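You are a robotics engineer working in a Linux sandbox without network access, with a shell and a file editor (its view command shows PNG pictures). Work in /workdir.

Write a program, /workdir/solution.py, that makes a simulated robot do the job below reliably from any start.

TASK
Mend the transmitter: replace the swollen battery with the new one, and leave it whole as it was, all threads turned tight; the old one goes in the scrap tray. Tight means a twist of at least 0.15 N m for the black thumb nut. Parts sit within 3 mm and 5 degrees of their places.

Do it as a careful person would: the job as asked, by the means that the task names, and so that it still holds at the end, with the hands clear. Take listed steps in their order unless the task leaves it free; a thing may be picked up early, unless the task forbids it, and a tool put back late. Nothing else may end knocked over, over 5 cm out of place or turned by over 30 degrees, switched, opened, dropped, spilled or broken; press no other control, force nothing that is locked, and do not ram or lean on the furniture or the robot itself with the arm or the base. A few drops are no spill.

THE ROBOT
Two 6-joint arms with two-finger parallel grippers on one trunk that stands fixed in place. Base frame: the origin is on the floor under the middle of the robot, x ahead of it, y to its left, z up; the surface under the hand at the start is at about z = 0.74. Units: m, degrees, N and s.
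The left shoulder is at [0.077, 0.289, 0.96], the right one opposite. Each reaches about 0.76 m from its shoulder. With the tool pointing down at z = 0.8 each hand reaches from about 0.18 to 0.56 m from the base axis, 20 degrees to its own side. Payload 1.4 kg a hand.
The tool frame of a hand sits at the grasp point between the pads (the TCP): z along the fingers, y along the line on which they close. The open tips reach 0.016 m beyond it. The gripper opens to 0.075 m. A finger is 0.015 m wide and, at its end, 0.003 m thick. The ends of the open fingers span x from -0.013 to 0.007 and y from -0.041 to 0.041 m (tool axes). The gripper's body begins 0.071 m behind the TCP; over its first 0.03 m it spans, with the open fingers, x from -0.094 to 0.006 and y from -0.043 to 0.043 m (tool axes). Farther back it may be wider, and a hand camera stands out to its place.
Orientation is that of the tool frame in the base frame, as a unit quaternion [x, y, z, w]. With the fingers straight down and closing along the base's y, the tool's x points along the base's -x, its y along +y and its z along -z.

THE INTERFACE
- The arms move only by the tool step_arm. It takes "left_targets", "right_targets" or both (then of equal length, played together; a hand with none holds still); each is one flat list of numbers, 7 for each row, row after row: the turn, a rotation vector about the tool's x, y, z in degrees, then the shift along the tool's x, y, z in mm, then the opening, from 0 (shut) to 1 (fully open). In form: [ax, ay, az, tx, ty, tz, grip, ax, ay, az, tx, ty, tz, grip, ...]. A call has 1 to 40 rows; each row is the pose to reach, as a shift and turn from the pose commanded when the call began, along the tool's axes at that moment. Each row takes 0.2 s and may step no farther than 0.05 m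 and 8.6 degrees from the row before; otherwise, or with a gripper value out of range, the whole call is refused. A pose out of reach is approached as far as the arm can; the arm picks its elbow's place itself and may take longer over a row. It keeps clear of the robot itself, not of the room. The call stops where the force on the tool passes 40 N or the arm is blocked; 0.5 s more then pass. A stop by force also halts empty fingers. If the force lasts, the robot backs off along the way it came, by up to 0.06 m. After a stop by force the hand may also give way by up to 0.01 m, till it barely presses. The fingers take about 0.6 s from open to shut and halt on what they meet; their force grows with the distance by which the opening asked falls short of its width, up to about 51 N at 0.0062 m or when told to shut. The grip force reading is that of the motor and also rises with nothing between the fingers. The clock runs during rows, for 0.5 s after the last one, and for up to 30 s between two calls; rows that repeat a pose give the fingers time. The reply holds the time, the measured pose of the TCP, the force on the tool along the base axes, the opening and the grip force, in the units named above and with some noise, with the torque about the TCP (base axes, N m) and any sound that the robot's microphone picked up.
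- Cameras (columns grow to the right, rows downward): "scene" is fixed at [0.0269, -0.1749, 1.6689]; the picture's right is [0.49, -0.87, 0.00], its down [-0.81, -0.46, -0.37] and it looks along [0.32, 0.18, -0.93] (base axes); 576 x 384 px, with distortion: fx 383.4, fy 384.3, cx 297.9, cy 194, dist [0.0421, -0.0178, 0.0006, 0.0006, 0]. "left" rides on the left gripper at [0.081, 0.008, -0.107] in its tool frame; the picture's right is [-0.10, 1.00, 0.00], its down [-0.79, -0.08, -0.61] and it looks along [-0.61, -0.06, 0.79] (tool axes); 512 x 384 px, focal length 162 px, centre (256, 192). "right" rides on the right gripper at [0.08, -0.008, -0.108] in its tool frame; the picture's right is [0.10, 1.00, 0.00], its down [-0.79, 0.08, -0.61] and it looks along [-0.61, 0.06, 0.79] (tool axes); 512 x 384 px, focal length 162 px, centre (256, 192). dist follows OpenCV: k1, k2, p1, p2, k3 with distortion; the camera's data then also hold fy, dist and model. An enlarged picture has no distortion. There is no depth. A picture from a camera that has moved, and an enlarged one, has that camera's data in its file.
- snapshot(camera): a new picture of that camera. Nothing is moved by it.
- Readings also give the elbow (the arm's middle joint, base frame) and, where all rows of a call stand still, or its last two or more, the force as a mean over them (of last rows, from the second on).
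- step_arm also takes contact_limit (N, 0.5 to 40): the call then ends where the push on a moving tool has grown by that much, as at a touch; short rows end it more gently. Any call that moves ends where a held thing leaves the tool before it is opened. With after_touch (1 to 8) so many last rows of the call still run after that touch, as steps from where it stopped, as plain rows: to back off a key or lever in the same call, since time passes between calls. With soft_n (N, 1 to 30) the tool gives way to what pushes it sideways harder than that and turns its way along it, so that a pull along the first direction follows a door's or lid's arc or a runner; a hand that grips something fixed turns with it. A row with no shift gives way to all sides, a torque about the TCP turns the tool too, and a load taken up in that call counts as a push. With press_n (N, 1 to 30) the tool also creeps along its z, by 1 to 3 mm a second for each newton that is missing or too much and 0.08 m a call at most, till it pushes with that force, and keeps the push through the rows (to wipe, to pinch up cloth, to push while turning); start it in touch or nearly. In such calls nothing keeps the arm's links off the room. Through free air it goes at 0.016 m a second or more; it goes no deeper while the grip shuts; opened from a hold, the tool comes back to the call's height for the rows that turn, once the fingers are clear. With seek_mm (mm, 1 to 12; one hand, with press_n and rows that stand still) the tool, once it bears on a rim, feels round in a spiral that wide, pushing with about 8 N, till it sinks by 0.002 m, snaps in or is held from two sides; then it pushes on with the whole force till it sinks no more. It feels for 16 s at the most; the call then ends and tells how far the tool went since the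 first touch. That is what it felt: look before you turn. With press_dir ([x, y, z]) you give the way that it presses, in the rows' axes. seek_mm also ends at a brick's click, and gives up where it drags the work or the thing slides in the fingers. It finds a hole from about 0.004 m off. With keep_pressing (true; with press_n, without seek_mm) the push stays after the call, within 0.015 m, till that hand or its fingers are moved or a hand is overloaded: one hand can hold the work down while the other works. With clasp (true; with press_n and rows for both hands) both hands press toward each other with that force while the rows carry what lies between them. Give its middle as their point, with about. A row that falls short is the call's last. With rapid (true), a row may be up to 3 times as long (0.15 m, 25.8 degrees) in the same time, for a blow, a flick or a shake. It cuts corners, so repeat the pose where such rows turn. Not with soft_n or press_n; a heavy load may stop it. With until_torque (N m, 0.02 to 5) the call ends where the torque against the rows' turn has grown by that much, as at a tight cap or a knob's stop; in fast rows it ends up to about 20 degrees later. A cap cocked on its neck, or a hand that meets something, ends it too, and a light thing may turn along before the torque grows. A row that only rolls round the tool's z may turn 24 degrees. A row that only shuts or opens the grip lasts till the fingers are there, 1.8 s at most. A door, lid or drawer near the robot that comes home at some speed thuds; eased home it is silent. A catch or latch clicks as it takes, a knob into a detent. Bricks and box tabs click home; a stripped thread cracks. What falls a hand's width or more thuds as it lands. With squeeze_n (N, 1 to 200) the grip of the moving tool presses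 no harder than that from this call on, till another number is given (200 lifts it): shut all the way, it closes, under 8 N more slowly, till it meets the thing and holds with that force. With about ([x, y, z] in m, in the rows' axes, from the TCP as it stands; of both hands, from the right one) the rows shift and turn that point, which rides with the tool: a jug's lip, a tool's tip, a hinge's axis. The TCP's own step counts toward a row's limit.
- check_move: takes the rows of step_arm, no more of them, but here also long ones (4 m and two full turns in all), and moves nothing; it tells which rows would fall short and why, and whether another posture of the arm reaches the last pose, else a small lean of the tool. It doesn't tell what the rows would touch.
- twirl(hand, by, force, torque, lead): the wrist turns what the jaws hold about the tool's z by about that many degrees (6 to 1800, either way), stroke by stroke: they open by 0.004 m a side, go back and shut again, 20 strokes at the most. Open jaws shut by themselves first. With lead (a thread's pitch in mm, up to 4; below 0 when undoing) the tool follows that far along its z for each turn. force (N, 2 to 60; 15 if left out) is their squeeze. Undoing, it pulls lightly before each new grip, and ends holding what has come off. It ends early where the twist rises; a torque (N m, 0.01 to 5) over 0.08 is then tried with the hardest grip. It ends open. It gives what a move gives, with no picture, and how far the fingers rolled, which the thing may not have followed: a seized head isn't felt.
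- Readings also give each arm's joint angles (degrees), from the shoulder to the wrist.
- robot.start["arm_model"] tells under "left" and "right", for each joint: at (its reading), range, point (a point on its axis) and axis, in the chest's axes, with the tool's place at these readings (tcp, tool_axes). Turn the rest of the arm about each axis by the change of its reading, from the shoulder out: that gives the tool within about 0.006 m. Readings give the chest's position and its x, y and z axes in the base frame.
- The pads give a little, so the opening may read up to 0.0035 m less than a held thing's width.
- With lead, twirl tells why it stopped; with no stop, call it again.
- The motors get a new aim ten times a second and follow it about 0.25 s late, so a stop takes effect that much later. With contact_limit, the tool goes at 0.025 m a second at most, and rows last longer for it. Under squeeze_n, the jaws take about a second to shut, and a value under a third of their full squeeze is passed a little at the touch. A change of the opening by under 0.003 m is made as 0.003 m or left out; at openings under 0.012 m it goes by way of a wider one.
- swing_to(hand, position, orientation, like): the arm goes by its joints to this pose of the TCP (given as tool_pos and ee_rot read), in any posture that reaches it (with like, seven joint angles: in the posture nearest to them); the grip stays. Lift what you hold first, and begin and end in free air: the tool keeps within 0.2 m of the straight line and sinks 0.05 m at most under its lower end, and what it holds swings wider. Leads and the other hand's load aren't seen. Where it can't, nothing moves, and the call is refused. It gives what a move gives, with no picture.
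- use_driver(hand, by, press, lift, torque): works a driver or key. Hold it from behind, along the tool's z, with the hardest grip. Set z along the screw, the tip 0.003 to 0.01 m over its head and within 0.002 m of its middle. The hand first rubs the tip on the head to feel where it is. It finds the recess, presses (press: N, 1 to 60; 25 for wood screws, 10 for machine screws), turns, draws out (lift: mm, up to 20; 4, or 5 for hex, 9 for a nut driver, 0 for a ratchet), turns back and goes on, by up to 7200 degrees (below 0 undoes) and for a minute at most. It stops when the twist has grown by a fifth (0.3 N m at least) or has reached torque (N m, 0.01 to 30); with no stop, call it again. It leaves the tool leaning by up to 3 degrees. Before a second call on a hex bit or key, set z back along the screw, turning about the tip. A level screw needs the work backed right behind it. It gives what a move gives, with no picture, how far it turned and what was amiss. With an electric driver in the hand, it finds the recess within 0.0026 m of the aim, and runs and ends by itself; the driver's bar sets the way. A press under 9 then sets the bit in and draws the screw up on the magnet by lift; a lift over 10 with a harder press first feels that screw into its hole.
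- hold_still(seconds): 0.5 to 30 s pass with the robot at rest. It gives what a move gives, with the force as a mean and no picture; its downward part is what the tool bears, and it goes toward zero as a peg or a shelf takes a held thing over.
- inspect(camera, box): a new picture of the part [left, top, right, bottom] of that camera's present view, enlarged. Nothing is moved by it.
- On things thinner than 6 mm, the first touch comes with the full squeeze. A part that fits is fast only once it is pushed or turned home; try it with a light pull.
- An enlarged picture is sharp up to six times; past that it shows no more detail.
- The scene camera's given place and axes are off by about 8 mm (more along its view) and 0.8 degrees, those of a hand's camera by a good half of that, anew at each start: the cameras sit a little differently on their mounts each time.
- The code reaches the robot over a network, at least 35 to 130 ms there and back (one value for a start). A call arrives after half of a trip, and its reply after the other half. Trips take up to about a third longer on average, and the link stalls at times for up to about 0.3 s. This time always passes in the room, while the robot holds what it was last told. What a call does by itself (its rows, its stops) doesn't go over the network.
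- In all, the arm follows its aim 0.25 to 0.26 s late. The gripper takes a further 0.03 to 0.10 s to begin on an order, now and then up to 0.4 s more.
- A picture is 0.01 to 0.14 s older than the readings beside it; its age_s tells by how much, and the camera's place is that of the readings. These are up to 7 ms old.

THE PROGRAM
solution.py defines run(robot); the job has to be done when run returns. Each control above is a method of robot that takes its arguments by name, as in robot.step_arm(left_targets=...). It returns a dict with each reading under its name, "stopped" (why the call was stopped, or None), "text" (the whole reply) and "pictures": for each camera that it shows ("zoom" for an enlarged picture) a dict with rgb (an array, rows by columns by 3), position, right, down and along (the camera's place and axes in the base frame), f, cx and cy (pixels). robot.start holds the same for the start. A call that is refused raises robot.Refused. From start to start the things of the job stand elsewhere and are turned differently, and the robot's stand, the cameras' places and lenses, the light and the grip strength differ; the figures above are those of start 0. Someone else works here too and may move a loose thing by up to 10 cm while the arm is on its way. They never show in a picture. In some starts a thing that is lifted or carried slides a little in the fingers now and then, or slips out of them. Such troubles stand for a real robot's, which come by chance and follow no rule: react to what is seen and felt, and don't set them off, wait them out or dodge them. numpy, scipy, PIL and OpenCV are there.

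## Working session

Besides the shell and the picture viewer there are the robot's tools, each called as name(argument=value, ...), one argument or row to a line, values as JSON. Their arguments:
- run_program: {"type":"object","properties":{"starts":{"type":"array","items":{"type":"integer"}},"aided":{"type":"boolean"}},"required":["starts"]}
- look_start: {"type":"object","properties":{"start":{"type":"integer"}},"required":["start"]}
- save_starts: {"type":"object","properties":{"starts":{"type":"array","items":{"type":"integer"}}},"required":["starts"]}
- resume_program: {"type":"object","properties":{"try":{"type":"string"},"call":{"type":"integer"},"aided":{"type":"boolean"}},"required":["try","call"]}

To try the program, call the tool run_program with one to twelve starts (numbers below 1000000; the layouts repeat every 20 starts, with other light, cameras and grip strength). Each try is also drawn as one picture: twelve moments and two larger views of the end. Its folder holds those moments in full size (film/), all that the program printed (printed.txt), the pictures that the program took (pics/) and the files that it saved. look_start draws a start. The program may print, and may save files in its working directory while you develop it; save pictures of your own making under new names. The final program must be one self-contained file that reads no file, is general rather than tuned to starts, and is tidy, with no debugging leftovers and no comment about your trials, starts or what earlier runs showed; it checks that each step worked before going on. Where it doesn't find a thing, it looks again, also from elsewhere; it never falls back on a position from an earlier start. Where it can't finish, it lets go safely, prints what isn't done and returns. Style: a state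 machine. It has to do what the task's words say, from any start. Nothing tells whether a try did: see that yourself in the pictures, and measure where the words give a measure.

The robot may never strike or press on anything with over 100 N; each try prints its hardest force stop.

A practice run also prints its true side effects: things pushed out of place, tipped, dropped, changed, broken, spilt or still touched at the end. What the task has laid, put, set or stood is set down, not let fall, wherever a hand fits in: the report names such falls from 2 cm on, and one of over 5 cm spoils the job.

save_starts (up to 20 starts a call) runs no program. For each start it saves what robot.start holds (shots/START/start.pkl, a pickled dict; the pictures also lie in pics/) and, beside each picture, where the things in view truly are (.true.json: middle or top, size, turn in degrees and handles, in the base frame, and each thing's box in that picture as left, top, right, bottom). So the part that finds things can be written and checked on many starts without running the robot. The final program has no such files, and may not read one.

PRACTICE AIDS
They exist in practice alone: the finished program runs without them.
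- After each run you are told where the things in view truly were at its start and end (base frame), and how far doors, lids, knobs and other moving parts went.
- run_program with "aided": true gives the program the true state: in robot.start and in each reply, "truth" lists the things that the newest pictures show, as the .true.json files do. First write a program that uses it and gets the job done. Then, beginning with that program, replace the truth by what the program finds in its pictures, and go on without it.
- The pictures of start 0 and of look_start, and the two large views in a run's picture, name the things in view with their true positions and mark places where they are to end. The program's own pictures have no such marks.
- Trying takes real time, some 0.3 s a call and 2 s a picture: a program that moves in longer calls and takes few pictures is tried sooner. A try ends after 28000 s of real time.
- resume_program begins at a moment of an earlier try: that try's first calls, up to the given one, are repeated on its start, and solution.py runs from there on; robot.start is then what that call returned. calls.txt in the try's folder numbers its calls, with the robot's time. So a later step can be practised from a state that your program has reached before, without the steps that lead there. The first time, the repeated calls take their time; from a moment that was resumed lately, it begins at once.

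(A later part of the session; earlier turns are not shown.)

```bash
cd /workdir && cat src/arm.py
```

```text
from see import *


# ---------------------------------------------------------------- an arm

OPEN, TIPS = 75.0, 16.0
HAND = np.array([44.0, 0.0, 166.3])    # from the wrist's centre to the TCP, in the tool's axes
MOUNT = (160, 865)                     # the front and the top of the plate that carries the arms
WRIST, UPPER_ARM, FOREARM, SHOULDER = 74.0, 264.0, 252.24, 20.0
LOWEST = np.array([-140, -88, 0, -88, -88, -118])
HIGHEST = np.array([140, 118, 161, 88, 88, 118])
STIFFNESS = np.array([80, 80, 80, 10, 10, 10])    # N m per radian
FRICTION = np.array([0.22, 0.65, 0.48, 0.36, 0.3, 0.38])    # how far an aim must lead a joint to move it
SUBSETS = np.array(list(itertools.product((False, True), repeat=6)))


def finger_shape(width):
    shape = Shape()
    for side in (-1, 1):
        corners = np.array([[-26.4, 0.2, -12], [-6.7, 0.2, 16], [6.5, 0.2, 16], [6.5, 2.75, 16], [6.5, 7.65, -11.5], [6.5, 17.4, -35]])
        corners[:, 1] = side * (width / 2 + corners[:, 1])
        shape.edge(corners[::-side], -LIGHT, 1.5, closed=False)
    return shape


def hand_solids(width):
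    solids = [solid(at_height(box(-44, 0, 104, 130), -200, -66))]
    for side in (-1, 1):
        for levels in (((17, -7.5, 3.6), (-11.5, -28, 8.5)), ((-11.5, -28, 8.5), (-70, -85, 34))):
            solids.append(solid([(x, side * (width / 2 + y), z) for z, back, thick in levels for x in (back, 7.3) for y in (-0.6, thick)]))
    return solids


def hand_points(width):
    """The points of fingers, body and camera that would touch something first."""
    half = [(0, width / 2 + 3, 16), (6.5, width / 2 + 8, -12), (-27, width / 2 + 8, -12), (-55, width / 2 + 15, -42),
            (6.5, width / 2 + 18, -38), (6, 45, -68), (-94, 45, -71), (-100, 45, -150), (50, 15, -115), (80, 22, -90), (102, 22, -110)]
    return np.array([(x, side * y, z) for x, y, z in half for side in (-1, 1)])


class Arm:
    """One arm with its camera.

    Its joints are the base's turn, shoulder, elbow, and the wrist's pitch, swing and roll. `read` is
    the tool's pose by the motors, `tool` the same corrected by what the camera saw. The aims sent to
    the motors lead each joint by its friction, which is learnt on the way."""

    def __init__(self, robot, side, top):
        self.robot, self.side, self.top = robot, side, top
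        points = np.array(robot.start['arm_model'][side]['point']) + robot.start['chest position']
        self.base = 1000 * np.append(points[0, :2], points[1, 2])
        self.lean, self.lift = np.eye(3), 0.0
        self.band = np.array([-FRICTION, FRICTION])
        self.grip, self.load, self.held, self.heard, self.halt = OPEN, None, None, '', ''
        self.note(robot.start)
        self.aim = self.q
        self.mount, self.mount_quality = inv(self.read) @ View(robot.start['pictures'][side]).told, 0.5

    def note(self, reply):
        self.reply = reply
        self.heard += ''.join(line for line in reply['text'].splitlines() if line.startswith('heard'))
        self.width = 1000 * reply[self.side + '_grip_width']
        read = pose(Rotation.from_quat(reply[self.side + '_ee_rot']).as_matrix(), 1000 * np.array(reply[self.side + '_tool_pos']))
        way = np.sign(self.base[1])
        q = np.delete(reply[self.side + '_joint angles'], 2) * (-way, 1, 1, 1, way, way) - (0, 0, 13.76, 0, 90 * way, 0)
        T, J = self.forward(q), self.jacobian(q)    # joints and pose are both rounded: blend them
        self.q = q + np.linalg.solve(J.T @ J + np.eye(6), J.T @ np.r_[read[:3, 3] - T[:3, 3], turn_of(read @ inv(T))])
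        self.read = self.forward(self.q)

    # Kinematics.

    def forward(self, q):
        base, shoulder, elbow, pitch, swing, roll = q
        angles = np.array([shoulder, shoulder + elbow, shoulder + elbow + pitch - 166.24])
        lengths, a = np.array([UPPER_ARM, FOREARM, -WRIST]), np.radians(angles)
        wrist = pose(turn([0, angles[2], 0]) @ turn([swing, 0, 0]) @ turn([0, 0, roll]), (SHOULDER + lengths @ np.sin(a), 0, lengths @ np.cos(a)))
        return flat(*self.base, base) @ wrist @ DOWN @ pose(None, HAND)

    def inverse(self, T):
        """The joints for a pose or a stack of poses; the elbow is negative where it is out of reach."""
        w = T[..., :3, 3] - T[..., :3, :3] @ HAND - self.base
        base = np.arctan2(w[..., 1], w[..., 0])
        R = (flat(0, 0, 0, -np.degrees(base)) @ T @ DOWN)[..., :3, :3]
        pitch = np.arctan2(R[..., 0, 2], R[..., 2, 2])
        x, z = np.hypot(w[..., 0], w[..., 1]) - SHOULDER + WRIST * np.sin(pitch), w[..., 2] + WRIST * np.cos(pitch)
        cosine = (x ** 2 + z ** 2 - UPPER_ARM ** 2 - FOREARM ** 2) / (2 * UPPER_ARM * FOREARM)
        elbow = np.arccos(cosine.clip(-1, 1)) - (cosine - 1).clip(0)
        shoulder = np.arctan2(x, z) - np.arctan2(FOREARM * np.sin(elbow), UPPER_ARM + FOREARM * np.cos(elbow))
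        return np.degrees(np.stack([base, shoulder, elbow, pitch - shoulder - elbow + np.radians(166.24),
                                    -np.arcsin(R[..., 1, 2].clip(-1, 1)), np.arctan2(R[..., 1, 0], R[..., 1, 1])], -1))

    def jacobian(self, q):
        T = self.forward(q)
        moved = [self.forward(q + 0.01 * d) for d in np.eye(6)]
        return 100 * np.array([np.r_[M[:3, 3] - T[:3, 3], turn_of(M @ inv(T))] for M in moved]).T

    def bearing(self, T):
        return np.degrees(np.arctan2(T[..., 1, 3] - self.base[1], T[..., 0, 3] - self.base[0]))

    def leaning(self, T):
        """The turn by which the tool truly differs from its reading at T."""
        R = flat(0, 0, 0, self.bearing(T))[..., :3, :3]
        return R @ self.lean @ np.swapaxes(R, -1, -2)

    def true(self, read):
        return pose(self.leaning(read) @ read[:3, :3], read[:3, 3] + (0, 0, self.lift))

    @property
    def tool(self):
        return self.true(self.read)

    @property
    def eye(self):
        return self.tool @ self.mount

    def joints_for(self, T):
        read = raised(T, -self.lift)
        read[..., :3, :3] = np.swapaxes(self.leaning(T), -1, -2) @ T[..., :3, :3]
        return self.inverse(read)

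    def spare(self, T, joints=slice(6)):
        """How far the joints are from their ends at T; a stretched elbow counts as one."""
        q = self.joints_for(T)
        return np.minimum((q - LOWEST) * (1, 1, 0.3, 1, 1, 1), HIGHEST - q)[..., joints].min(-1)

    def level(self, seen, height):
        """Correct lean and lift from a level thing at that height, seen at this pose by the camera."""
        R = turn([0, 0, self.bearing(self.read)])
        self.lean = R.T @ turn(np.degrees(np.cross((self.eye @ seen)[:3, 2], [0, 0, 1]))) @ R @ self.lean
        self.lift += height - (self.eye @ seen)[2, 3]

    # Motion.

    def send(self, aims, grips=None, **options):
        """Play joint aims, a row for each or more where they lie far apart. False if it was stopped."""
        rows, last, pace = [], self.aim, 3 if options.get('rapid') else 1
        for q, grip in zip(aims, grips or [self.grip] * len(aims)):
            q = q.clip(LOWEST + (1, 1, 3, 1, 1, 1), HIGHEST - 1)
            D = inv(self.forward(last)) @ self.forward(q)
            n = int(max(np.linalg.norm(turn_of(D)) / 8.2, np.linalg.norm(D[:3, 3]) / 46) / pace) + 1
            rows += [(last + (q - last) * k / n, grip) for k in range(1, n + 1)]
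            last = q
        for k in range(0, len(rows), 40):
            origin, numbers, before = inv(self.forward(self.aim)), [], (self.aim, self.grip)
            for self.aim, self.grip in rows[k:k + 40]:
                D = origin @ self.forward(self.aim)
                numbers += [float(x) for x in (*turn_of(D), *D[:3, 3], self.grip / OPEN)]
            try:
                self.note(self.robot.step_arm(**{self.side + '_targets': numbers}, **options))
            except self.robot.Refused as refusal:
                self.aim, self.grip = before
                raise Trouble(f'a move was refused: {refusal}')
            trace_move(self)
            if self.reply['stopped'] or 'out of reach' in self.reply['text']:
                self.halt = self.reply['stopped'] or 'out of reach'
                self.rest()
                return False
        return True

    def rest(self):
        """Set the motors' aim to the present pose. After a stop it is not known, and rows count from it."""
        self.aim = self.q
        with contextlib.suppress(self.robot.Refused):
            self.note(self.robot.swing_to(hand=self.side, position=(self.read[:3, 3] / 1000).tolist(),
                                          orientation=Rotation.from_matrix(self.read[:3, :3]).as_quat().tolist(),
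                                          like=self.reply[self.side + '_joint angles']))

    def give(self, q, push):
        """How far the aims must lead the joints for the tool to push with that force and torque."""
        return np.degrees(self.jacobian(q).T @ (np.array(push) * ([0.18 / np.pi] * 3 + [1] * 3)) / STIFFNESS)

    def aims_for(self, route, push=None):
        """Aims that take the joints along the route while the tool pushes with that force and torque."""
        q, lead, aims = self.q, (self.aim - self.q).clip(*self.band), []
        for goal in route:
            lead = np.where(goal - q > 0.015, self.band[1], np.where(goal - q < -0.015, self.band[0], lead))
            q = goal
            aims.append(q + lead + (0 if push is None else self.give(q, push)))
        return aims

    def route(self, poses):
        if self.spare(poses).min() < 0.5:
            raise Trouble(f'the {self.side} arm cannot reach {poses[-1][:3, 3].round()}')
        return list(self.joints_for(poses))

    def play(self, aims, **options):
        whole = self.send(aims, **options)
        if self.has_lost_load():
            raise Trouble(f'the {self.load.name} has left the fingers')
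        if not whole:
            raise Trouble(f'the {self.side} arm was stopped: {self.halt}')

    def go(self, route, learn=0.0, push=None, **options):
        start, aims = self.q, self.aims_for(route, push)
        self.play(aims + aims[-1:] * (learn > 0), **options)
        last = route[-1] - ([start] + route)[-2]
        way, middle, half = np.sign(last) * (np.abs(last) > 0.015), self.band.mean(0), (self.band[1] - self.band[0]) / 2
        surprise = learn * np.abs(way) * (self.aim - self.q - middle - way * half).clip(-3 * FRICTION, 3 * FRICTION)
        wider = (half + way * surprise / 2).clip(0.5 * FRICTION, 2 * FRICTION)
        self.band = middle + surprise + way * (half - wider) + [-wider, wider]

    def move(self, goal, step=20.0, **options):
        self.go(self.route(line(self.tool, goal, step)), **options)

    def nudge(self, goal, learn=0.55):
        """A fine move. Each joint that moves adds an error, more so when it turns back: use the best few."""
        weights = np.array([1, 1, 0.6, 0.7, 0.7, 1.1])
        J = self.jacobian(self.q) * weights[:, None]
        wanted = J @ (self.route(goal[None])[0] - self.q)
        lead, options = self.aim - self.q - self.band.mean(0), []
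        for subset in SUBSETS:
            d = np.linalg.lstsq(J * subset + 0.0, wanted, rcond=1e-4)[0] * subset
            scatter = np.linalg.norm(J, axis=0) * FRICTION * np.where(d * lead > 0, 0.06, 0.2) * subset
            options.append((np.sum((J @ d - wanted) ** 2) + np.sum(scatter ** 2) + 0.3 * np.sum(d.clip(-1, 1) ** 2), d))
        d = min(options, key=lambda option: option[0])[1]
        if d.any():
            self.go([self.q + d / 2, self.q + d], learn)
        return d.any()

    def creep(self, change, ease=True):
        """Take up the slack of the joints that are to change, and move their aims on. The others hold best when eased."""
        way = np.sign(change)
        lead = np.maximum(way * (self.aim - self.q), way * self.band.mean(0) + 0.3 * (self.band[1] - self.band[0]))
        self.play([np.where(way == 0, self.q + self.band.mean(0) if ease else self.aim, self.q + way * lead + change)])

    def dip(self, depth):
        """Go down by the shoulder alone, which cannot stray from its arc, till the tool is that deep or is borne."""
        goal, step = self.read[2, 3] - depth, -1.8 / self.jacobian(self.q)[2, 1]
        for k in range(int(depth) + 5):
            if self.read[2, 3] > goal and (self.aim - self.q)[1] < self.band[1, 1] + 0.8:
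                self.creep(np.array([0, step, 0, 0, 0, 0]), ease=k == 0)

    def settle(self, goal, within=0.8):
        for _ in range(4):
            if np.linalg.norm((goal[:3, 3] - self.tool[:3, 3]) * (1, 1, 0.7)) < within and np.linalg.norm(turn_of(goal @ inv(self.tool))) < 1.2 * within:
                return
            if not self.nudge(goal):
                return

    def post(self, bearing, radius=300, height=280):
        """A pose high above the table; the bearing counts away from the other arm."""
        return flat(*self.base[:2], TABLE, bearing * np.sign(self.base[1])) @ flat(radius, 0, height) @ pose(turn([0, -10, 0])) @ DOWN

    def travel(self, goal, height):
        """Go to the goal by way of that height, in an arc round the arm's base that keeps a load level."""
        step, ends = 28 if self.load else 42, (self.tool, goal)
        a, b = (np.array([np.linalg.norm(T[:2, 3] - self.base[:2]), self.bearing(T), T[2, 3], self.joints_for(T)[[0, 5]].sum()]) for T in ends)
        slants = [flat(0, 0, 0, -yaw) @ pose(T[:3, :3]) for T, yaw in zip(ends, (a[3], b[3]))]
        change = turn_of(slants[1] @ inv(slants[0]))
        n = int(max(np.linalg.norm((goal - self.tool)[:3, 3]) / step, np.hypot(b[3] - a[3], np.linalg.norm(change)) / 7)) + 2
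        arc = []
        for k in np.linspace(0, 1, n + 1):
            k -= np.sin(2 * np.pi * k) / 12
            radius, bearing, z, yaw = a + (b - a) * k
            arc.append(flat(*self.base[:2], max(z, height), bearing) @ flat(radius, 0, 0, yaw - bearing) @ pose(turn(k * change)) @ slants[0])
        arc = self.drawn_in(np.array(arc))
        self.go(self.route(np.concatenate([line(self.tool, arc[0], step), arc[1:], line(arc[-1], goal, step / 2)])), learn=0.3)

    def drawn_in(self, path):
        """The path, drawn in towards the arm's base where it is out of reach or meets something tall."""
        points = np.vstack([hand_points(self.grip)] + ([apply(self.held, self.load.corners())] if self.load else []))
        depths = np.arange(0, 250, 3.0)

        def drawn(depth):
            moved = path + 0 * depth[..., None, None]
            moved[..., :3, 3] -= flat(0, 0, 0, self.bearing(path))[:, :3, 0] * depth[..., None]
            return moved

        choices = drawn(depths[:, None] + np.zeros(len(path)))
        needed = depths[((self.spare(choices, slice(1, 4)) > 3) & self.top.clear(apply(choices, points))).argmax(0)]
        steps = np.arange(len(path))
        return drawn((needed - 30 * (np.abs(steps - steps[:, None]) - 1).clip(0)).max(1))

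    def touch_down(self, most):
        """Sink in small steps till the tool is borne. False if it meets nothing within that depth."""
        for _ in range(int(most / 3) + 1):
            before, aim = self.read[2, 3], self.aim
            step = self.inverse(raised(self.read, -3)) - self.q
            lead = np.where(step > 0.015, np.maximum(aim - self.q, self.band[1]), np.where(step < -0.015, np.minimum(aim - self.q, self.band[0]), aim - self.q))
            self.play([self.q + lead + step])
            if before - self.read[2, 3] < 0.9:
                return True
        return False

    def press(self, force):
        """Push straight down from where the tool is, and ease off again."""
        self.send(self.aims_for([self.q], (0, 0, -force, 0, 0, 0)) * 2)
        self.send(self.aims_for([self.q]))

    def twist(self):
        """The torque against a clockwise turn of the hand, in N m."""
        return self.reply[self.side + '_wrist_torque'][2]

    def spin(self):
        """How far the upright hand is turned, anticlockwise."""
        return self.q[0] + self.q[5]

    # The fingers.

    def jaws(self, order, width, **options):
        """Give the fingers an order, with the arm at ease, and wait till they have come to that width."""
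        aim = self.q + (self.aim - self.q).clip(*self.band)
        for _ in range(4):
            self.send([aim], [order], **options)
            if abs(self.width - width) < 1.8:
                break

    def open(self, width):
        self.jaws(width, width)

    def shut(self, thing):
        self.heard = ''
        self.jaws(0, thing.width_in_hand, squeeze_n=thing.squeeze)
        if abs(self.width - thing.width_in_hand) > 3:
            raise Trouble(f'the fingers have missed the {thing.name}')

    def has_lost_load(self):
        return self.load is not None and self.width < self.load.width_in_hand - 3.5

    # The camera.

    def picture(self, points=None, margin=10):
        """The whole view, or the part that holds these points enlarged."""
        if points is None:
            return View(self.robot.snapshot(camera=self.side)['pictures'][self.side])
        P = apply(inv(self.eye), points)
        uv = P[:, :2] / np.maximum(P[:, 2:], 20) * 162 + (256, 192)
        low, high = (uv.min(0) - margin).clip(0, (512, 384)), (uv.max(0) + margin).clip(0, (512, 384))
        half = min(256, max((high[0] - low[0]) / 2, (high[1] - low[1]) * 2 / 3, 44)) * np.array([1, 0.75])
        middle = ((low + high) / 2).clip(half, (512, 384) - half)
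        corners = [int(round(x)) for x in (*(middle - half), *(middle + half))]
        return View(self.robot.inspect(camera=self.side, box=corners)['pictures']['zoom'])

    def covers(self, thing=None):
        """What hides a thing from the camera: the hand and its load."""
        back = inv(self.mount)
        return [(hand_solids(self.width), back)] + ([(self.load.cover, back @ self.held)] if self.load not in (None, thing) else [])

    def calibrate(self):
        """Find where the camera truly sits from the outline of the fingers."""
        shape = finger_shape(self.width)
        view = self.picture(apply(self.tool, shape.points), 16)
        T, quality = fit(view, shape, inv(self.mount), (), (15, 15, 15, 0.6, 0.6, 0.6), (40, 30, 20, 14, 10, 7, 5, 3, 3))
        trace('calibrate', self.side, quality)
        if quality > self.mount_quality:
            self.mount, self.mount_quality = inv(T), quality
```

```bash
cd /workdir && cat src/things.py
```

```text
from arm import *


# ---------------------------------------------------------------- the things

STICKS, STUDS = [(-58, 16), (58, 16)], [(-62, -40), (62, -40)]
RIM = box(0, 0, 190, 130, 23.6, 4)
LUG = box(0, -2.5, 15, 14)
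ANY = 99.0


def grasp(x, y, z, yaw, tilt=0, sideways=0):
    """The tool's pose with the fingertips at a point. A positive tilt lowers the camera."""
    return flat(x, y, z, yaw) @ pose(turn([sideways, 0, 0]) @ turn([0, -tilt, 0])) @ DOWN @ pose(None, (0, 0, -TIPS))


def turned(profile):
    """The corners of a round body with these radii at these heights."""
    return np.vstack([at_height(disc(0, 0, radius), z) for radius, z in profile])


def plate_shape():
    shape = Shape().loop(RIM, 5, WHITE, 4).loop(box(0, 27.9, 47.8, 33.8), 5, -LIGHT)
    shape.loop(box(0, -32, 43.2, 18.3), 5, -np.array([0, 0.3, 0.7]))
    for x in range(-18, 19, 6):
        shape.loop(box(x, -55, 1.85, 7.9), 5, -LIGHT, 4)
    for x, y in STICKS:
        shape.loop(disc(x, y, 21.9), 5, -LIGHT)
    return shape.block(LUG, 5, 23)


def housing_shape():
    shape = Shape().loop(RIM, 34, WHITE, 4).loop(box(0, 0, 183.5, 123.6, 20.3, 4), 34, -LIGHT, 4)
    for x, y in STICKS:
        shape.body(-LIGHT, 3, at_height(box(x, y, 36, 36, 3, 2), 6.6, 26.8))
    for x, y, w, h in ((0, 63.5, 150, 2.5), (0, -63.5, 150, 2.5), (93.5, 0, 2.5, 90), (-93.5, 0, 2.5, 90)):
        shape.block(box(x, y, w, h), 0, 33.5)
    return shape


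def board_shape():
    shape = Shape().loop(box(0, 0, 56.1, 117, 3, 2), 1.7, GREEN).loop(box(0, 28, 40.25, 26.3), 16, LIGHT, 2)
    return shape.block(box(0, 28, 45, 31), 2, 15.5).block(box(0, -32, 40, 16), 4, 18)


def battery_shape():
    return Shape().loop(box(0, 26.9, 33.2, 13.2), 18, RED, 2)


class Thing:
    """Something that is looked at. Its place is 'loose', 'seat', 'tray' or 'hand'."""

    middle = (0, 0)                   # of its outline
    doubt = (ANY, ANY, 8, 5, 5, ANY)  # of its pose before a look
    yaws = range(0, 360, 6)           # that look different
    patch_span = 16                   # how far its middle may be from that of its colour
    sight = 250                       # within which it shows how the camera leans
    pose, place, spot = None, 'loose', None
    lie, lies = 0, (0,)               # by how much it is toppled, and may be
    righting = np.eye(4)              # its pose, over a level place, when it is let go there

    def lay(self, lie):
        self.lie = lie

    def dots(self):
        """Points all over the underside."""
        axes = [middle + np.linspace(-size, size, size // 40 + 2) / 2 for middle, size in zip(self.middle, self.size)]
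        return np.array(list(itertools.product(*axes, [0])))

    def corners(self, margin=0):
        return at_height(box(*self.middle, self.size[0] + 2 * margin, self.size[1] + 2 * margin), 0, self.size[2])

    def distance(self, T, points):
        """How far the points are from the outline of the thing at T."""
        beyond = np.abs(apply(inv(T), points)[..., :2] - self.middle) - np.array(self.size[:2]) / 2
        return np.linalg.norm(beyond.clip(0), axis=-1)


class Tray(Thing):
    name, size, floor = 'scrap tray', (130, 110, 28), 4
    colour, patch, patch_span = 'red', (14000, 14), 30    # area and height of what shows that colour
    shape = Shape().body(RED, 4, at_height(box(0, 0, 130, 110, 8), 0, 28)).block(box(0, 0, 104, 114), -2, 4)    # hides the label's edge
    doubt, yaws, sight = (ANY, ANY, 8, 1.5, 1.5, ANY), range(0, 180, 6), 0


class Part(Thing):
    """Something that is handled. It has a seat in the transmitter and engages `entry` above it."""

    place, fast, squeeze, snaps = 'seat', True, 30, False
    play = 0.7                        # how far its keys may miss their marks as it goes in
    sunk, slack = 0, 3                # how high it rests before it is made fast, and how much higher it may seem
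    lead_in = (0, 0, 45)              # from where, off its seat, the camera sees past it
    hover, presses = 4.5, 0           # how high over its entry it is aligned; how often it was pressed
    doubt_in_hand = (5, 5, 5, 5, 5, 5)
    grasps, far_grasps = [], []       # each with its cost; the latter serve only to bring it within reach
    slants = [(20, 0, 0), (-20, 0, 0), (0, 20, 0), (0, -20, 0)]    # how it may lie on the transmitter after a fall

    def __init__(self, name, x=0, y=0):
        self.name, self.seat = name, flat(x, y, self.level)
        self.cover = [solid(self.corners())]


class Round(Part):
    keys, lies, slants, sight = np.zeros((1, 3)), (0, 90), [], 0
    doubt_in_hand, opening, play, hover = (1, 1, 1.5, 1, 1, 0.1), 38, 0.5, 3.5

    def __init__(self, *arguments):
        super().__init__(*arguments)
        self.lay(0)

    def lay(self, lie):
        """Take the form of the upright or the toppled part. Its frame stays level; it topples towards x."""
        middle = self.width_in_hand / 2 if lie == 90 else self.size[2] / 2
        self.lie, self.shape = lie, Shape().add(self.upright, pose(turn([0, lie, 0]), (0, 0, middle)) @ flat(0, 0, -self.size[2] / 2))
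        self.cover = [solid(piece) for piece in self.shape.bodies[0][2]]
        if lie:
            self.doubt, self.yaws = (ANY, ANY, 3, 1, 2, ANY), range(0, 360, 12)
            self.grasps = [(grasp((middle - 4) * np.tan(np.radians(-abs(tilt))), 0, 4, yaw, tilt), 0) for yaw, tilt in ((0, -30), (180, 42))]
            self.far_grasps = [(grasp(0, 0, 0, yaw), 25) for yaw in (0, 180)]
            self.righting = pose(turn([0, -72, 0]), (0, 0, 12)) @ flat(0, 0, -middle)
        else:
            self.doubt, self.yaws = (ANY, ANY, 3, 1, 1, 0.1), (0,)
            self.grasps, self.far_grasps = [(grasp(0, 0, 0, yaw), 0) for yaw in range(0, 360, 30)], []
            self.righting = np.eye(4)


class Knob(Round):
    size, level, entry, width_in_hand = (25, 25, 18), 41, 11, 23.5
    colour, patch = 'blue', (700, 12)
    upright = Shape().body(BLUE, 1.5, turned([(11.35, 0), (11.35, 15.5)]), turned([(12.5, 15.5), (12.5, 16.5), (9.5, 18)]))
    sunk, slack, snaps, ground, squeeze, forces = 1, 4, True, -2, 25, (8, 14, 20, 26)


class Nut(Round):
    size, level, entry, width_in_hand = (23, 23, 14), 39, 13, 21.2
    colour, patch = 'black', (550, 9)
    upright = Shape().body(-LIGHT, 1.5, turned([(11.15, 3.8), (11.15, 13)]), turned([(6, 0), (6, 3.8)]))
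    sunk, slack, squeeze, full_turn, turned = 4.8, 3.5, 28, 2200, 0


class Plate(Part):
    size, level, entry, width_in_hand, opening, squeeze = (190, 130, 23), 34, 18, 15.3, 30, 200
    colour, patch, patch_span = 'white', (18000, 5), 45
    shape, keys = plate_shape(), at_height(STUDS, 0)
    grasps, lead_in, slack = [(grasp(0, -2.5, 9.5, 90, 20), 0)], (0, 30, 45), 4.5

    def __init__(self, name):
        super().__init__(name)
        self.cover = [solid(at_height(RIM * 1.015, -0.5, 5.5))]


class Board(Part):
    size, level, entry, width_in_hand, opening = (56, 117, 18), 26, 8, 45.3, 58
    colour, patch, patch_span = 'green', (3500, 2), 30
    shape, keys = board_shape(), at_height([(12, -53), (-22, 53)], 0)
    grasps = [(grasp(0, 28, 4 + tilt / 8, 90, tilt), tilt / 4) for tilt in (0, 8, 16)]


class Pad(Part):
    size, level, entry, width_in_hand, opening, squeeze = (46, 24, 17), 27.7, 5, 40, 56, 10
    colour, patch = 'orange', (1200, 10)
    shape = Shape().body(ORANGE, 2, at_height(box(0, 0, 46.3, 24.25), 0, 3.5), at_height(box(0, 0, 40, 15, 1), 3.5, 15.3))
    doubt, yaws, sight = (ANY, ANY, 2, 2, 2, ANY), range(0, 180, 6), 0
    keys = at_height(box(0, 0, 46, 24), 0)
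    grasps = [(grasp(0, 0, 6, yaw, tilt), tilt / 4) for yaw in (90, 270) for tilt in (0, 15)]


class Battery(Part):
    size, level, entry, width_in_hand, opening = (36, 70, 18), 5, 8, 36, 52
    grasps = [(grasp(0, 0, 5 + abs(tilt) / 10, yaw, tilt), abs(tilt) / 4) for yaw in (90, 270) for tilt in (-12, 0, 12, 24)]
    keys, snaps, ground, play, sunk = at_height(box(0, 0, 26, 50), 0), True, 0, 0.85, 1
    forces = (16, 22, 28)
    far_grasps = [(grasp(0, -way * y, 7, 90 * way, tilt), tilt / 3) for way in (1, -1) for y, tilt in ((8, 28), (14, 33), (20, 37), (22, 42))]
    far_grasps += [(grasp(0, 0, 8 + tilt / 15, yaw, tilt, sideways), 20 + tilt / 4) for yaw in (90, 270) for tilt in (0, 12, 24) for sideways in (-14, 14)]


class NewBattery(Battery):
    colour, patch, place, fast, squeeze = 'green', (2400, 14), 'loose', False, 200
    shape = battery_shape().body(LEAF, 2, np.vstack([at_height(box(0, 0, 34, 68), 0, 18), at_height(box(0, 0, 36, 70, 1.5, 1), 1, 17)]))


class OldBattery(Battery):
    colour, patch, patch_span = 'red', (420, 18), 34
    shape = battery_shape().loop(box(0, 0, 36, 70, 1.5, 1), 17, BEIGE, 3).loop(disc(0, -19.9, 11.2) * (1, 0.91), 19.3, -LIGHT)


class Transmitter(Thing):
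    name, size, middle = 'transmitter', (194, 205, 59), (0, 37.5)
    colour, patch, patch_span = 'orange', (800, 42), 42
    housing = housing_shape()
    posts = [solid(at_height(box(x, y, 6, 6), 0, 52)) for x, y in STICKS + STUDS]
    posts += [solid(at_height(box(x, y, 36, 36), 0, 27)) for x, y in STICKS] + [solid(at_height(box(x, 102, 12, 76), 0, 26)) for x in (-40, 40)]
    width_in_hand, opening, squeeze, cover = 14.8, 30, 200, []
    grasps = [(grasp(0, -2.5, 43.5, yaw, tilt), tilt / 4) for yaw in range(0, 360, 90) for tilt in (0, 10, 20, 30)]

    def __init__(self):
        self.knobs = [Knob('stick knob', *xy) for xy in STICKS]
        self.nuts = [Nut('thumb nut', *xy) for xy in STUDS]
        self.plate, self.board, self.pad = Plate('face plate'), Board('screen board'), Pad('key pad', 0, -32)
        self.old, self.new = OldBattery('swollen battery'), NewBattery('new battery')
        self.parts = self.knobs + self.nuts + [self.plate, self.pad, self.board, self.old, self.new]

    @property
    def shape(self):
        if self.plate.place != 'seat':
            shape = Shape().add(self.housing, np.eye(4))
            return shape.add(self.board.shape, self.board.seat) if self.board.place == 'seat' else shape
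        shape = Shape().add(self.plate.shape, self.plate.seat)
        shape.solids += [part.cover[0] @ inv(part.seat) for part in self.knobs + self.nuts if part.place == 'seat']
        return shape

    def clearance(self, points):
        """How far a set of points keeps from the transmitter as it now is."""
        solids = self.shape.solids + self.posts + [solid(at_height(RIM, 0, 39))] * (self.plate.place == 'seat')
        points = apply(inv(self.pose), points)
        return np.min([(points @ planes[:, :3].T + planes[:, 3]).max(-1) for planes in solids], 0).min(-1)


class Top:
    """A map of the table's top in cells of 10 mm, each judged from the nearest view of it."""

    CELLS = np.stack(np.meshgrid(np.arange(0, 1000, 10), np.arange(-800, 810, 10), TABLE, indexing='ij'), -1)[:, :, 0]

    def __init__(self):
        self.range = np.full(self.CELLS.shape[:2], 900.0)
        self.bare, self.white = np.zeros((2, *self.range.shape), bool)
        self.to_edge, self.to_tall = self.range.copy(), self.range.copy()

    def note(self, view, eye, covers, transmitter):
        points = apply(inv(eye), self.CELLS)
        distance = np.linalg.norm(points, axis=2)
        seen = view.shows(points.reshape(-1, 3), covers).reshape(distance.shape) & (distance < self.range)
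        u, v = view.project(points[seen]).round().astype(int).T
        self.range[seen], self.bare[seen], self.white[seen] = distance[seen], view.mask('table')[v, u], view.mask('white')[v, u]
        self.white[transmitter.plate.distance(transmitter.pose, self.CELLS) < 50] = False
        _, patches, stats, _ = cv2.connectedComponentsWithStats(cv2.morphologyEx(self.bare.astype(np.uint8), cv2.MORPH_OPEN, np.ones((5, 5))))
        top = self.hull(np.isin(patches, 1 + np.flatnonzero(stats[1:, 4] > 150))) * (self.CELLS[..., 0] > MOUNT[0] - 10)
        tall = cv2.morphologyEx((self.white * top).astype(np.uint8), cv2.MORPH_CLOSE, np.ones((7, 7))) * ~self.bare
        tall = cv2.morphologyEx(tall, cv2.MORPH_OPEN, np.ones((5, 5)))
        self.to_edge, self.to_tall = (10 * cv2.distanceTransform(free, cv2.DIST_L2, 5).clip(0, 90) for free in (top, 1 - tall))

    @staticmethod
    def hull(mask):
        filled = np.zeros(mask.shape, np.uint8)
        return cv2.fillConvexPoly(filled, cv2.convexHull(cv2.findNonZero(mask.astype(np.uint8))), 1) if mask.any() else filled

    @staticmethod
    def at(field, points):
        i, j = np.moveaxis((points[..., :2] / 10 + (0.5, 80.5)).astype(int).clip(0, np.array(field.shape) - 1), -1, 0)
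        return field[i, j]

    def clear(self, points):
        """Whether a set of points keeps off what is tall."""
        return self.at(self.to_tall, points).min(-1) > 15

    def bears(self, points):
        return (self.at(self.to_edge, points) > 0) & (self.at(self.to_tall, points) > 0)

    def block(self, points):
        """Lay nothing more at these points."""
        near = np.linalg.norm(self.CELLS[:, :, None] - points, axis=3).min(2) < 20
        self.to_edge[near] = 1
```

```bash
cd /workdir && sed -n 1,420p src/job.py
```

```text
from things import *


# ---------------------------------------------------------------- the job

CRUISE = TABLE + 105
POSTS = (55, 15, -25)                    # bearings from which an arm looks over the table
STROKE = np.linspace(-114, 114, 13)      # the hand's turn on a nut, anticlockwise
SURE = 0.6                               # the share of a thing's edges that must fit
TIGHT = 0.27                             # N m; the twist given to a nut, with a margin


def back(distance):
    return pose(None, (0, 0, -distance))


def down(force):
    return 0, 0, -force, 0, 0, 0


class Scene:
    """What is known of the things, and how it is brought up to date."""

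    def __init__(self, robot):
        self.top = Top()
        self.arms = [Arm(robot, side, self.top) for side in ('left', 'right')]
        self.body, self.tray = Transmitter(), Tray()
        self.active, self.worker, self.failed = self.arms[1], None, []

    def others(self, *apart):
        """What stands on the table."""
        return [thing for thing in (self.body, self.tray, *self.body.parts)
                if thing.place == 'loose' and thing.pose is not None and thing not in apart]

    def use(self, arm):
        """Only one arm is out over the table at a time."""
        if self.active not in (arm, None):
            self.active.travel(self.active.post(25, 230, 220), CRUISE + 30)
        self.active = arm

    def measure(self, arm, thing, guess, doubt, span=0, yaws=(0,), view=None):
        """The pose of a thing near the guess, in the camera's frame, and how well it fits. Its twin does not count."""
        view = view or arm.picture(apply(guess, thing.corners(span)), 6)
        shape, covers, guess = thing.shape, arm.covers(thing), inv(arm.eye) @ guess
        seen, quality = locate(view, shape, guess, covers, doubt, span, yaws)
        trace_fit(arm, thing.name, view, shape, guess, seen, covers, quality)
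        return seen, 0 if thing is not arm.load and self.twin_at(thing, arm.eye @ seen) else quality

    def twin_at(self, thing, T):
        return any(type(other) is type(thing) and other is not thing and gap(other.pose, T) < 15 for other in self.body.parts)

    def accept(self, arm, thing, seen):
        """Note where a thing was seen. If it lies flat on the table, it also shows how the camera leans."""
        T = arm.eye @ seen
        if thing is self.body or (seen[2, 3] < thing.sight and abs(T[2, 3] - TABLE) < 12 and tilt_of(T) < 7 and not self.inside(T)):
            arm.level(seen, TABLE)
            T = flat(*(arm.eye @ seen)[:3, 3], yaw_of(arm.eye @ seen))
        elif thing is self.tray:
            T = flat(*T[:2, 3], TABLE, yaw_of(T))
        thing.pose = T
        for part in self.body.parts:
            if thing is self.body and part.place == 'seat':
                part.pose = T @ part.seat

    def inside(self, T):
        """The transmitter or the tray, if T lies over one of them."""
        if self.body.pose is not None and self.body.plate.distance(self.body.pose, T[:3, 3]) == 0:
            return self.body
        if self.tray.pose is not None and self.tray.distance(self.tray.pose, T[:3, 3]) == 0:
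            return self.tray

    def look(self, arm, thing, span=0):
        """Measure a thing near where it was, and once more over a wider span if it fits poorly."""
        best = None, SURE
        for span in (span, span + 25):
            if best[1] < 0.75:
                yaws = (0, -6, 6) if span > 12 and len(thing.yaws) > 1 else (0,)
                best = max(best, self.measure(arm, thing, thing.pose, thing.doubt, span, yaws), key=lambda found: found[1])
        if best[0] is not None:
            self.accept(arm, thing, best[0])
        return best[0] is not None

    def see(self, arm, thing, span=0):
        if not self.look(arm, thing, span):
            raise Trouble(f'the {thing.name} is not where it was')

    def track(self, arm):
        """Follow the transmitter through a small move. False if the load hides too much of it."""
        body, covers = self.body, arm.covers()
        view, guess = arm.picture(apply(body.pose, body.corners()), 6), inv(arm.eye) @ body.pose
        seen, quality = fit(view, body.shape.seen_from(inv(guess)[:3, 3]), guess, covers, (ANY, ANY, 1, 0.1, 0.1, ANY), (9, 7, 5, 3, 3))
        trace_fit(arm, 'track', view, body.shape, guess, seen, covers, quality)
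        if quality > 0.36:
            self.accept(arm, body, seen)
        return quality > 0.36

    def see_load(self, arm, doubt=None):
        """Measure how the load sits in the fingers, where it may have slid. False if it is not made out."""
        part = arm.load
        for doubt, span in ((doubt or part.doubt_in_hand, 0), ((ANY, ANY, 8, 10, 10, part.doubt[5]), 12)):
            seen, quality = self.measure(arm, part, arm.tool @ arm.held, doubt, span)
            if quality > 0.52:
                arm.held = arm.mount @ seen
                return True
        return False

    def overlook(self, arm):
        """Look at the transmitter from above."""
        self.use(arm)
        above = flat(*self.body.pose[:3, 3], arm.bearing(self.body.pose)) @ grasp(25, 0, 115, 0)
        arm.travel(arm.drawn_in(above[None])[0], CRUISE)
        if not self.look(arm, self.body, 40):
            self.search(arm, self.body)

    def make_out(self, arm, thing, place, span):
        """Fit a thing, however it may lie, to an enlarged picture of a place."""
        eye, height = arm.eye, thing.patch[1]
        view = arm.picture(place + at_height(disc(0, 0, span + 0.45 * max(thing.size)), -height, 10), 4)
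        low, high = (flat(*(place + (eye[:3, 3] - place) * rise / (eye[2, 3] - place[2]) - (0, 0, height))) for rise in (0, 28))
        guesses, steepest = [low], 12
        if isinstance(thing, Part) and self.inside(high) and span < 100:
            guesses, steepest = [low, high] + [high @ pose(turn(slant)) for slant in thing.slants], 45
        best = SURE, None, thing.lie
        for lie, guess in itertools.product(thing.lies, guesses):
            if best[0] < 0.85:
                thing.lay(lie)
                seen, quality = self.measure(arm, thing, guess, (ANY, ANY, 15, *thing.doubt[3:]), span, thing.yaws, view)
                if quality - lie / 1000 > best[0] and tilt_of(eye @ seen) < steepest and abs((eye @ seen - guess)[2, 3]) < 55:
                    best = quality - lie / 1000, seen, lie
        thing.lay(best[2])
        if best[1] is not None:
            self.accept(arm, thing, best[1])
        return best[1] is not None

    def spot(self, arm, view, thing, within=700):
        """Look closely at each patch in a wide view that could be the thing."""
        eye, (area, height), places = arm.eye, thing.patch, []
        for ray, size in view.blobs(thing.colour):
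            way = eye[:3, :3] @ ray
            depth = (TABLE + height - eye[2, 3]) / min(way[2], -1e-3)
            place = eye[:3, 3] + depth * way
            if (depth * np.linalg.norm(way) < within and 0.3 < size * depth ** 2 / abs(way[2]) / area < 3
                    and self.top.bears(place) and not self.twin_at(thing, pose(None, place))):
                places.append(place)
        places.sort(key=lambda place: np.linalg.norm(place - (eye if thing.pose is None else thing.pose)[:3, 3]))
        return any(self.make_out(arm, thing, place, thing.patch_span) for place in places[:4])

    def seek(self, arm, thing):
        """Look for a thing by its colour, then by its outline round where it was."""
        view = arm.picture()
        if self.spot(arm, view, thing):
            return True
        if thing.pose is None:
            return False
        place = np.append(thing.pose[:2, 3], TABLE + thing.patch[1])
        return view.shows(apply(inv(arm.eye), place[None]))[0] and any(self.make_out(arm, thing, place, span) for span in (45, 110))

    def search(self, arm, thing):
        """Look for a thing from here, then from all the posts of both arms."""
        if self.seek(arm, thing):
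            return
        for seeker in sorted(self.arms, key=lambda other: other is not arm):
            self.use(seeker)
            for bearing in sorted(POSTS, key=lambda bearing: 0 if thing.pose is None else gap(seeker.post(bearing), thing.pose)):
                seeker.travel(seeker.post(bearing), CRUISE + 30)
                if self.seek(seeker, thing):
                    return
        raise Trouble(f'the {thing.name} is nowhere to be seen')

    def survey(self):
        """Look over the table with both hands, find the things and draw the map."""
        views, nearest = [], {thing: 800 for thing in (self.body, self.tray, self.body.new)}
        for arm in self.arms:
            self.use(arm)
            arm.calibrate()
            levelled = False
            for bearing in POSTS:
                arm.travel(arm.post(bearing), CRUISE + 30)
                if arm.mount_quality < 0.85:
                    arm.calibrate()
                view = arm.picture()
                views.append((arm, arm.read, view))
                for thing, distance in nearest.items():
                    first = thing is self.body and not levelled
                    if self.spot(arm, view, thing, 800 if first else 0.85 * distance):
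                        nearest[thing], levelled = np.linalg.norm((thing.pose - arm.eye)[:3, 3]), levelled or first
        for thing in nearest:
            if thing.pose is None:
                self.search(self.active, thing)
        for arm, read, view in views:
            eye = arm.true(read) @ arm.mount
            self.top.note(view, eye, arm.covers(), self.body)
        trace_survey(self, views)


class Planner(Scene):
    """Chooses arms, grasps and places by what they cost."""

    def strain(self, arm, tools, *apart):
        """The cost of working at each tool pose: infinite where the joints or the hand lack room."""
        spare = np.minimum(arm.spare(tools), arm.spare(tools @ back(30)))
        points = apply(tools, hand_points(50))
        clear = (spare > 4) & self.top.clear(points) & (points[..., 4:, 2] > TABLE + 10).all(-1)
        for thing in self.others(*apart):
            clear &= ((thing.distance(thing.pose, points) > 6) | (points[..., 2] > TABLE + thing.size[2] + 4)).all(-1)
        clear &= (self.top.bears(points) | (np.abs(points[..., 1]) < 560)).all(-1)
        off_mount = np.maximum(points[..., 0] - MOUNT[0], points[..., 2] - MOUNT[1])
        clear &= off_mount[..., :-4].min(-1) > 5
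        return np.where(clear, 100 / spare.clip(4, 25) + (45 - off_mount.min(-1)).clip(0) / 5, np.inf)

    def crowding(self, thing, poses):
        """The cost of laying a thing at each pose: infinite where it has no room."""
        points = apply(poses, thing.dots())
        room = np.minimum(Top.at(self.top.to_edge, points) - 20, Top.at(self.top.to_tall, points) - 10)
        taken = [(other, other.pose) for other in self.others(thing)]
        taken += [(part, part.spot) for part in self.body.parts if part is not thing and part.spot is not None]
        for other, T in taken:
            room = np.minimum(room, other.distance(T, points))
        room = room.min(-1)
        return np.where(room > 14, (28 - room).clip(0), np.inf)

    def spots(self, arm, part):
        """The free poses of a part on the table near an arm, and their costs."""
        cells = Top.CELLS[::2, ::2].reshape(-1, 3)
        radius = np.linalg.norm(cells[:, :2] - arm.base[:2], axis=1)
        x, y, z = cells[(radius > 240) & (radius < 540)].T
        poses = flat(x[:, None], y[:, None], TABLE, np.arange(0, 360, 30)).reshape(-1, 4, 4)
        costs = self.crowding(part, poses)
        return poses[costs < np.inf], costs[costs < np.inf]

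    def goals(self, arm, part, to):
        """The poses at which a part may end, and their costs."""
        if to == 'table':
            poses, costs = self.spots(arm, part)
            other, = (other for other in self.arms if other is not arm)
            shared = (540 - np.linalg.norm(poses[:, :2, 3] - other.base[:2], axis=1)).clip(0)
            return poses @ part.righting, costs + gap(poses, self.body.pose) / 25 + shared / 12
        if to == 'tray':
            return flat(*self.tray.pose[:2, 3], TABLE + self.tray.floor, np.arange(0, 360, 15)), np.zeros(24)
        turns = np.arange(0, 360, 30) if isinstance(part, Round) else np.zeros(1)
        return self.body.pose @ part.seat @ flat(0, 0, 0, turns), 0 * turns

    def puts(self, arm, part, to, goals, grip):
        """The cost of putting the part at each goal with this grasp."""
        poses, costs = goals
        host = {'seat': self.body, 'tray': self.tray}.get(to)
        return costs + self.strain(arm, poses @ grip, part, host) * (2 if to == 'seat' else 1)

    def picks(self, arm, part, grasps):
        """The grasps that the arm can take on the part, the cheapest first. One that has failed costs more."""
        grips, costs = map(np.array, zip(*grasps))
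        tools = part.pose @ grips
        costs = costs + self.strain(arm, tools, part, self.body, self.inside(part.pose))
        if part.place == 'loose' and part is not self.body:
            room = self.body.clearance(apply(raised(tools, 14), hand_points(part.opening)))
            costs += np.where(room > -3, 6 * (9 - room).clip(0), np.inf)
        for failed in self.failed:
            costs += 8 * (np.abs(tools - failed) < (0.3, 0.3, 0.3, 25)).all((1, 2))
        return [(costs[k], grips[k]) for k in costs.argsort() if costs[k] < np.inf]

    def choose(self, part, to):
        """The arm, grasp, destination and goals for an errand, or for its first leg if it needs two."""
        arms = self.arms if isinstance(part, Battery) else [self.worker]
        ends = {arm: self.goals(arm, part, to) for arm in arms}
        grasps = part.grasps + part.far_grasps * (part.place == 'loose')
        options = [(np.inf,)]
        for arm in arms:
            for cost, grip in self.picks(arm, part, part.grasps if to == 'seat' else grasps)[:3 if to == 'table' else None]:
                options.append((cost + self.puts(arm, part, to, ends[arm], grip).min(initial=np.inf), arm, grip, to, ends[arm]))
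        if min(option[0] for option in options) > (30 if to != 'table' else 1000):
            lasts = [(arm, grip, cost + self.puts(arm, part, to, ends[arm], grip).min(initial=np.inf)) for arm in arms for grip, cost in part.grasps]
            for arm in self.arms:
                picks = self.picks(arm, part, grasps)[:3]
                if picks:
                    poses, costs = self.spots(arm, part)
                    seconds = [cost + self.strain(second, poses @ grip, part) for second, grip, cost in lasts if cost < np.inf]
                    goals = poses, costs + np.min(seconds + [costs + np.inf], 0) + gap(poses, part.pose) / 100
                    options += [(10 + cost + self.puts(arm, part, 'table', goals, grip).min(initial=np.inf), arm, grip, 'table', goals) for cost, grip in picks]
        cost, *plan = min(options, key=lambda option: option[0])
        if cost == np.inf:
            raise Trouble(f'no way is seen to bring the {part.name} to the {to}')
        trace('plan', part.name, to, cost, plan[0].side, plan[1], plan[2])
        return plan

    def labour(self, arm, poses):
        """The worst strain of the work on the transmitter at each pose."""
        worst = []
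        for part in (self.body.plate, self.body.board, self.body.old):
            worst.append(np.min([self.strain(arm, poses @ part.seat @ grip, *self.others()) for grip, _ in part.grasps[:4]], 0))
        for part in self.body.knobs + self.body.nuts:
            seats = poses @ part.seat
            turns = [flat(*np.moveaxis(seats[..., :3, 3], -1, 0), arm.bearing(seats) + yaw) @ grasp(0, 0, 6, 0) for yaw in (-75, 0, 75)]
            strains = [self.strain(arm, tools, *self.others()) for tools in turns]
            worst.append(np.max(strains, 0) if isinstance(part, Nut) else np.min(strains, 0))
        return np.max(worst, 0)

    def workplace(self):
        """The arm that is to do the work, and where the transmitter has to stand for it."""
        body = self.body
        strains = [(min(self.labour(arm, body.pose), 1000) + 8 * (self.worker not in (arm, None)), arm) for arm in self.arms]
        strain, arm = min(strains, key=lambda option: option[0])
        trace('labour', [self.labour(arm, body.pose).round(1) for arm in self.arms])
        if strain < 11 or not all(nut.fast for nut in body.nuts):
            return arm, body.pose
        x, y, yaw = (axis.ravel() for axis in np.meshgrid(np.arange(-200, 101, 20), np.arange(-200, 201, 20), np.arange(-60, 61, 15)))
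        poses, halfway = (flat(body.pose[0, 3] + k * x, body.pose[1, 3] + k * y, TABLE, yaw_of(body.pose) + k * yaw) for k in (1, 0.5))
        costs = self.crowding(body, poses) / 2 + np.hypot(x, y) / 12 + np.abs(yaw) / 8
        free = (costs < np.inf) & (self.crowding(body, halfway) <= max(14, self.crowding(body, body.pose)))
        poses, costs, options = poses[free], costs[free], [(3 * strain + 20, arm, body.pose)]
        for arm in self.arms:
            for cost, grip in self.picks(arm, body, body.grasps)[:2] * len(poses[:1]):
                total = cost + costs + 3 * self.labour(arm, poses) + self.strain(arm, poses @ grip, body)
                options.append((total.min(), arm, poses[total.argmin()]))
        cost, arm, goal = min(options, key=lambda option: option[0])
        trace('workplace', cost, arm.side, goal)
        return arm, goal

    def reserve(self):
        """Keep places for the big parts before the small ones are laid down."""
        for part in (self.body.plate, self.body.board):
            goals = self.goals(self.worker, part, 'table')
            costs = self.puts(self.worker, part, 'table', goals, part.grasps[0][0])
            if part.place == 'seat' and costs.min(initial=np.inf) < np.inf:
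                part.spot = goals[0][costs.argmin()]


class Job(Planner):
    """The state machine: each state is a method that returns the next one."""

    def __init__(self, robot):
        super().__init__(robot)
        self.home = self.bench = None
        self.arm = self.part = self.to = self.grip = self.targets = self.goal = self.route = None
        self.troubles = self.errands = 0

    def run(self, state):
        while state:
            trace_state(self, state)
            try:
                state = state()
            except Exception as trouble:
                print(f'{state.__name__}: {trouble}')
                trace_error(trouble)
                self.troubles += 1
                state = self.report if state == self.finish else self.recover if self.troubles < 20 else self.finish

    def to_do(self):
        """The parts that are still to be handled, in order, each with the place it is to go to."""
        body, errands = self.body, [(part, 'table') for part in self.body.parts if part.lie]
        layers = body.knobs + body.nuts + [body.plate, body.board]
        if body.old.place != 'tray' or not body.new.fast:
            errands += [(part, 'table') for part in body.parts if part.place == 'loose' and part.pose is not None and self.inside(part.pose) is body and part is not body.old]
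            errands += [(part, 'table') for part in layers if part.place == 'seat']
            errands += [(body.old, 'tray')] * (body.old.place != 'tray')
        return errands + [(part, 'seat') for part in [body.new, body.board, body.pad, body.plate] + body.nuts + body.knobs if not part.fast]

    # Before and after the work.

    def prepare(self):
        self.survey()
        self.overlook(min(self.arms, key=lambda arm: np.linalg.norm(arm.base[:2] - self.body.pose[:2, 3])))
        return self.arrange

    def arrange(self):
        """Choose the arm for the work. If the transmitter has to be moved for it, note where it belongs."""
        self.body.plate.spot = self.body.board.spot = None
        self.worker, self.bench = self.workplace()
        if self.bench is self.body.pose:
            return self.lay_out
        if self.home is None:
            self.home = self.body.pose
        return self.slide

    def slide(self):
        """Take the transmitter by its lug and slide it to the bench, bearing half of its weight."""
        arm, body = self.worker, self.body
        self.use(arm)
        options = [(cost + self.strain(arm, self.bench @ grip, body), grip) for cost, grip in self.picks(arm, body, body.grasps)]
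        cost, grip = min(options + [(np.inf, None)], key=lambda option: option[0])
        if cost == np.inf:
            raise Trouble('the lug is out of reach')
        arm.grip = body.opening
        arm.travel(body.pose @ grip @ back(45), CRUISE)
        self.see(arm, body, 30)
        self.reach(arm, body, grip, 14)
        for _ in range(3):
            goal = self.bench @ inv(body.pose) @ arm.tool
            way = (goal - arm.tool)[:2, 3]
            arm.move(goal, 7, push=(*(3 * way / np.linalg.norm(way)), 3, 0, 0, 0))
            body.pose = arm.tool @ inv(grip)
            self.see(arm, body, 10)
            if gap(body.pose, self.bench) < 10:
                break
        arm.open(body.opening)
        arm.move(arm.tool @ back(45))
        self.see(arm, body, 10)
        return self.lay_out if self.to_do() else self.finish

    def lay_out(self):
        self.bench = self.body.pose
        self.reserve()
        trace_map(self)
        return self.plan

    def finish(self):
        """Lay down whatever is held, and take the hands away."""
        arm = self.active
        if arm.load:
            arm.touch_down(300)
            arm.load.place, arm.load = 'loose', None
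        arm.open(min(OPEN, arm.width + 12))
        self.use(None)
        return self.report

    def report(self):
        for part, to in self.to_do():
            print(f'Not done: the {part.name} is still to go to the {to}.')
        if not self.to_do():
            print('The battery is changed and the transmitter is whole.')
```

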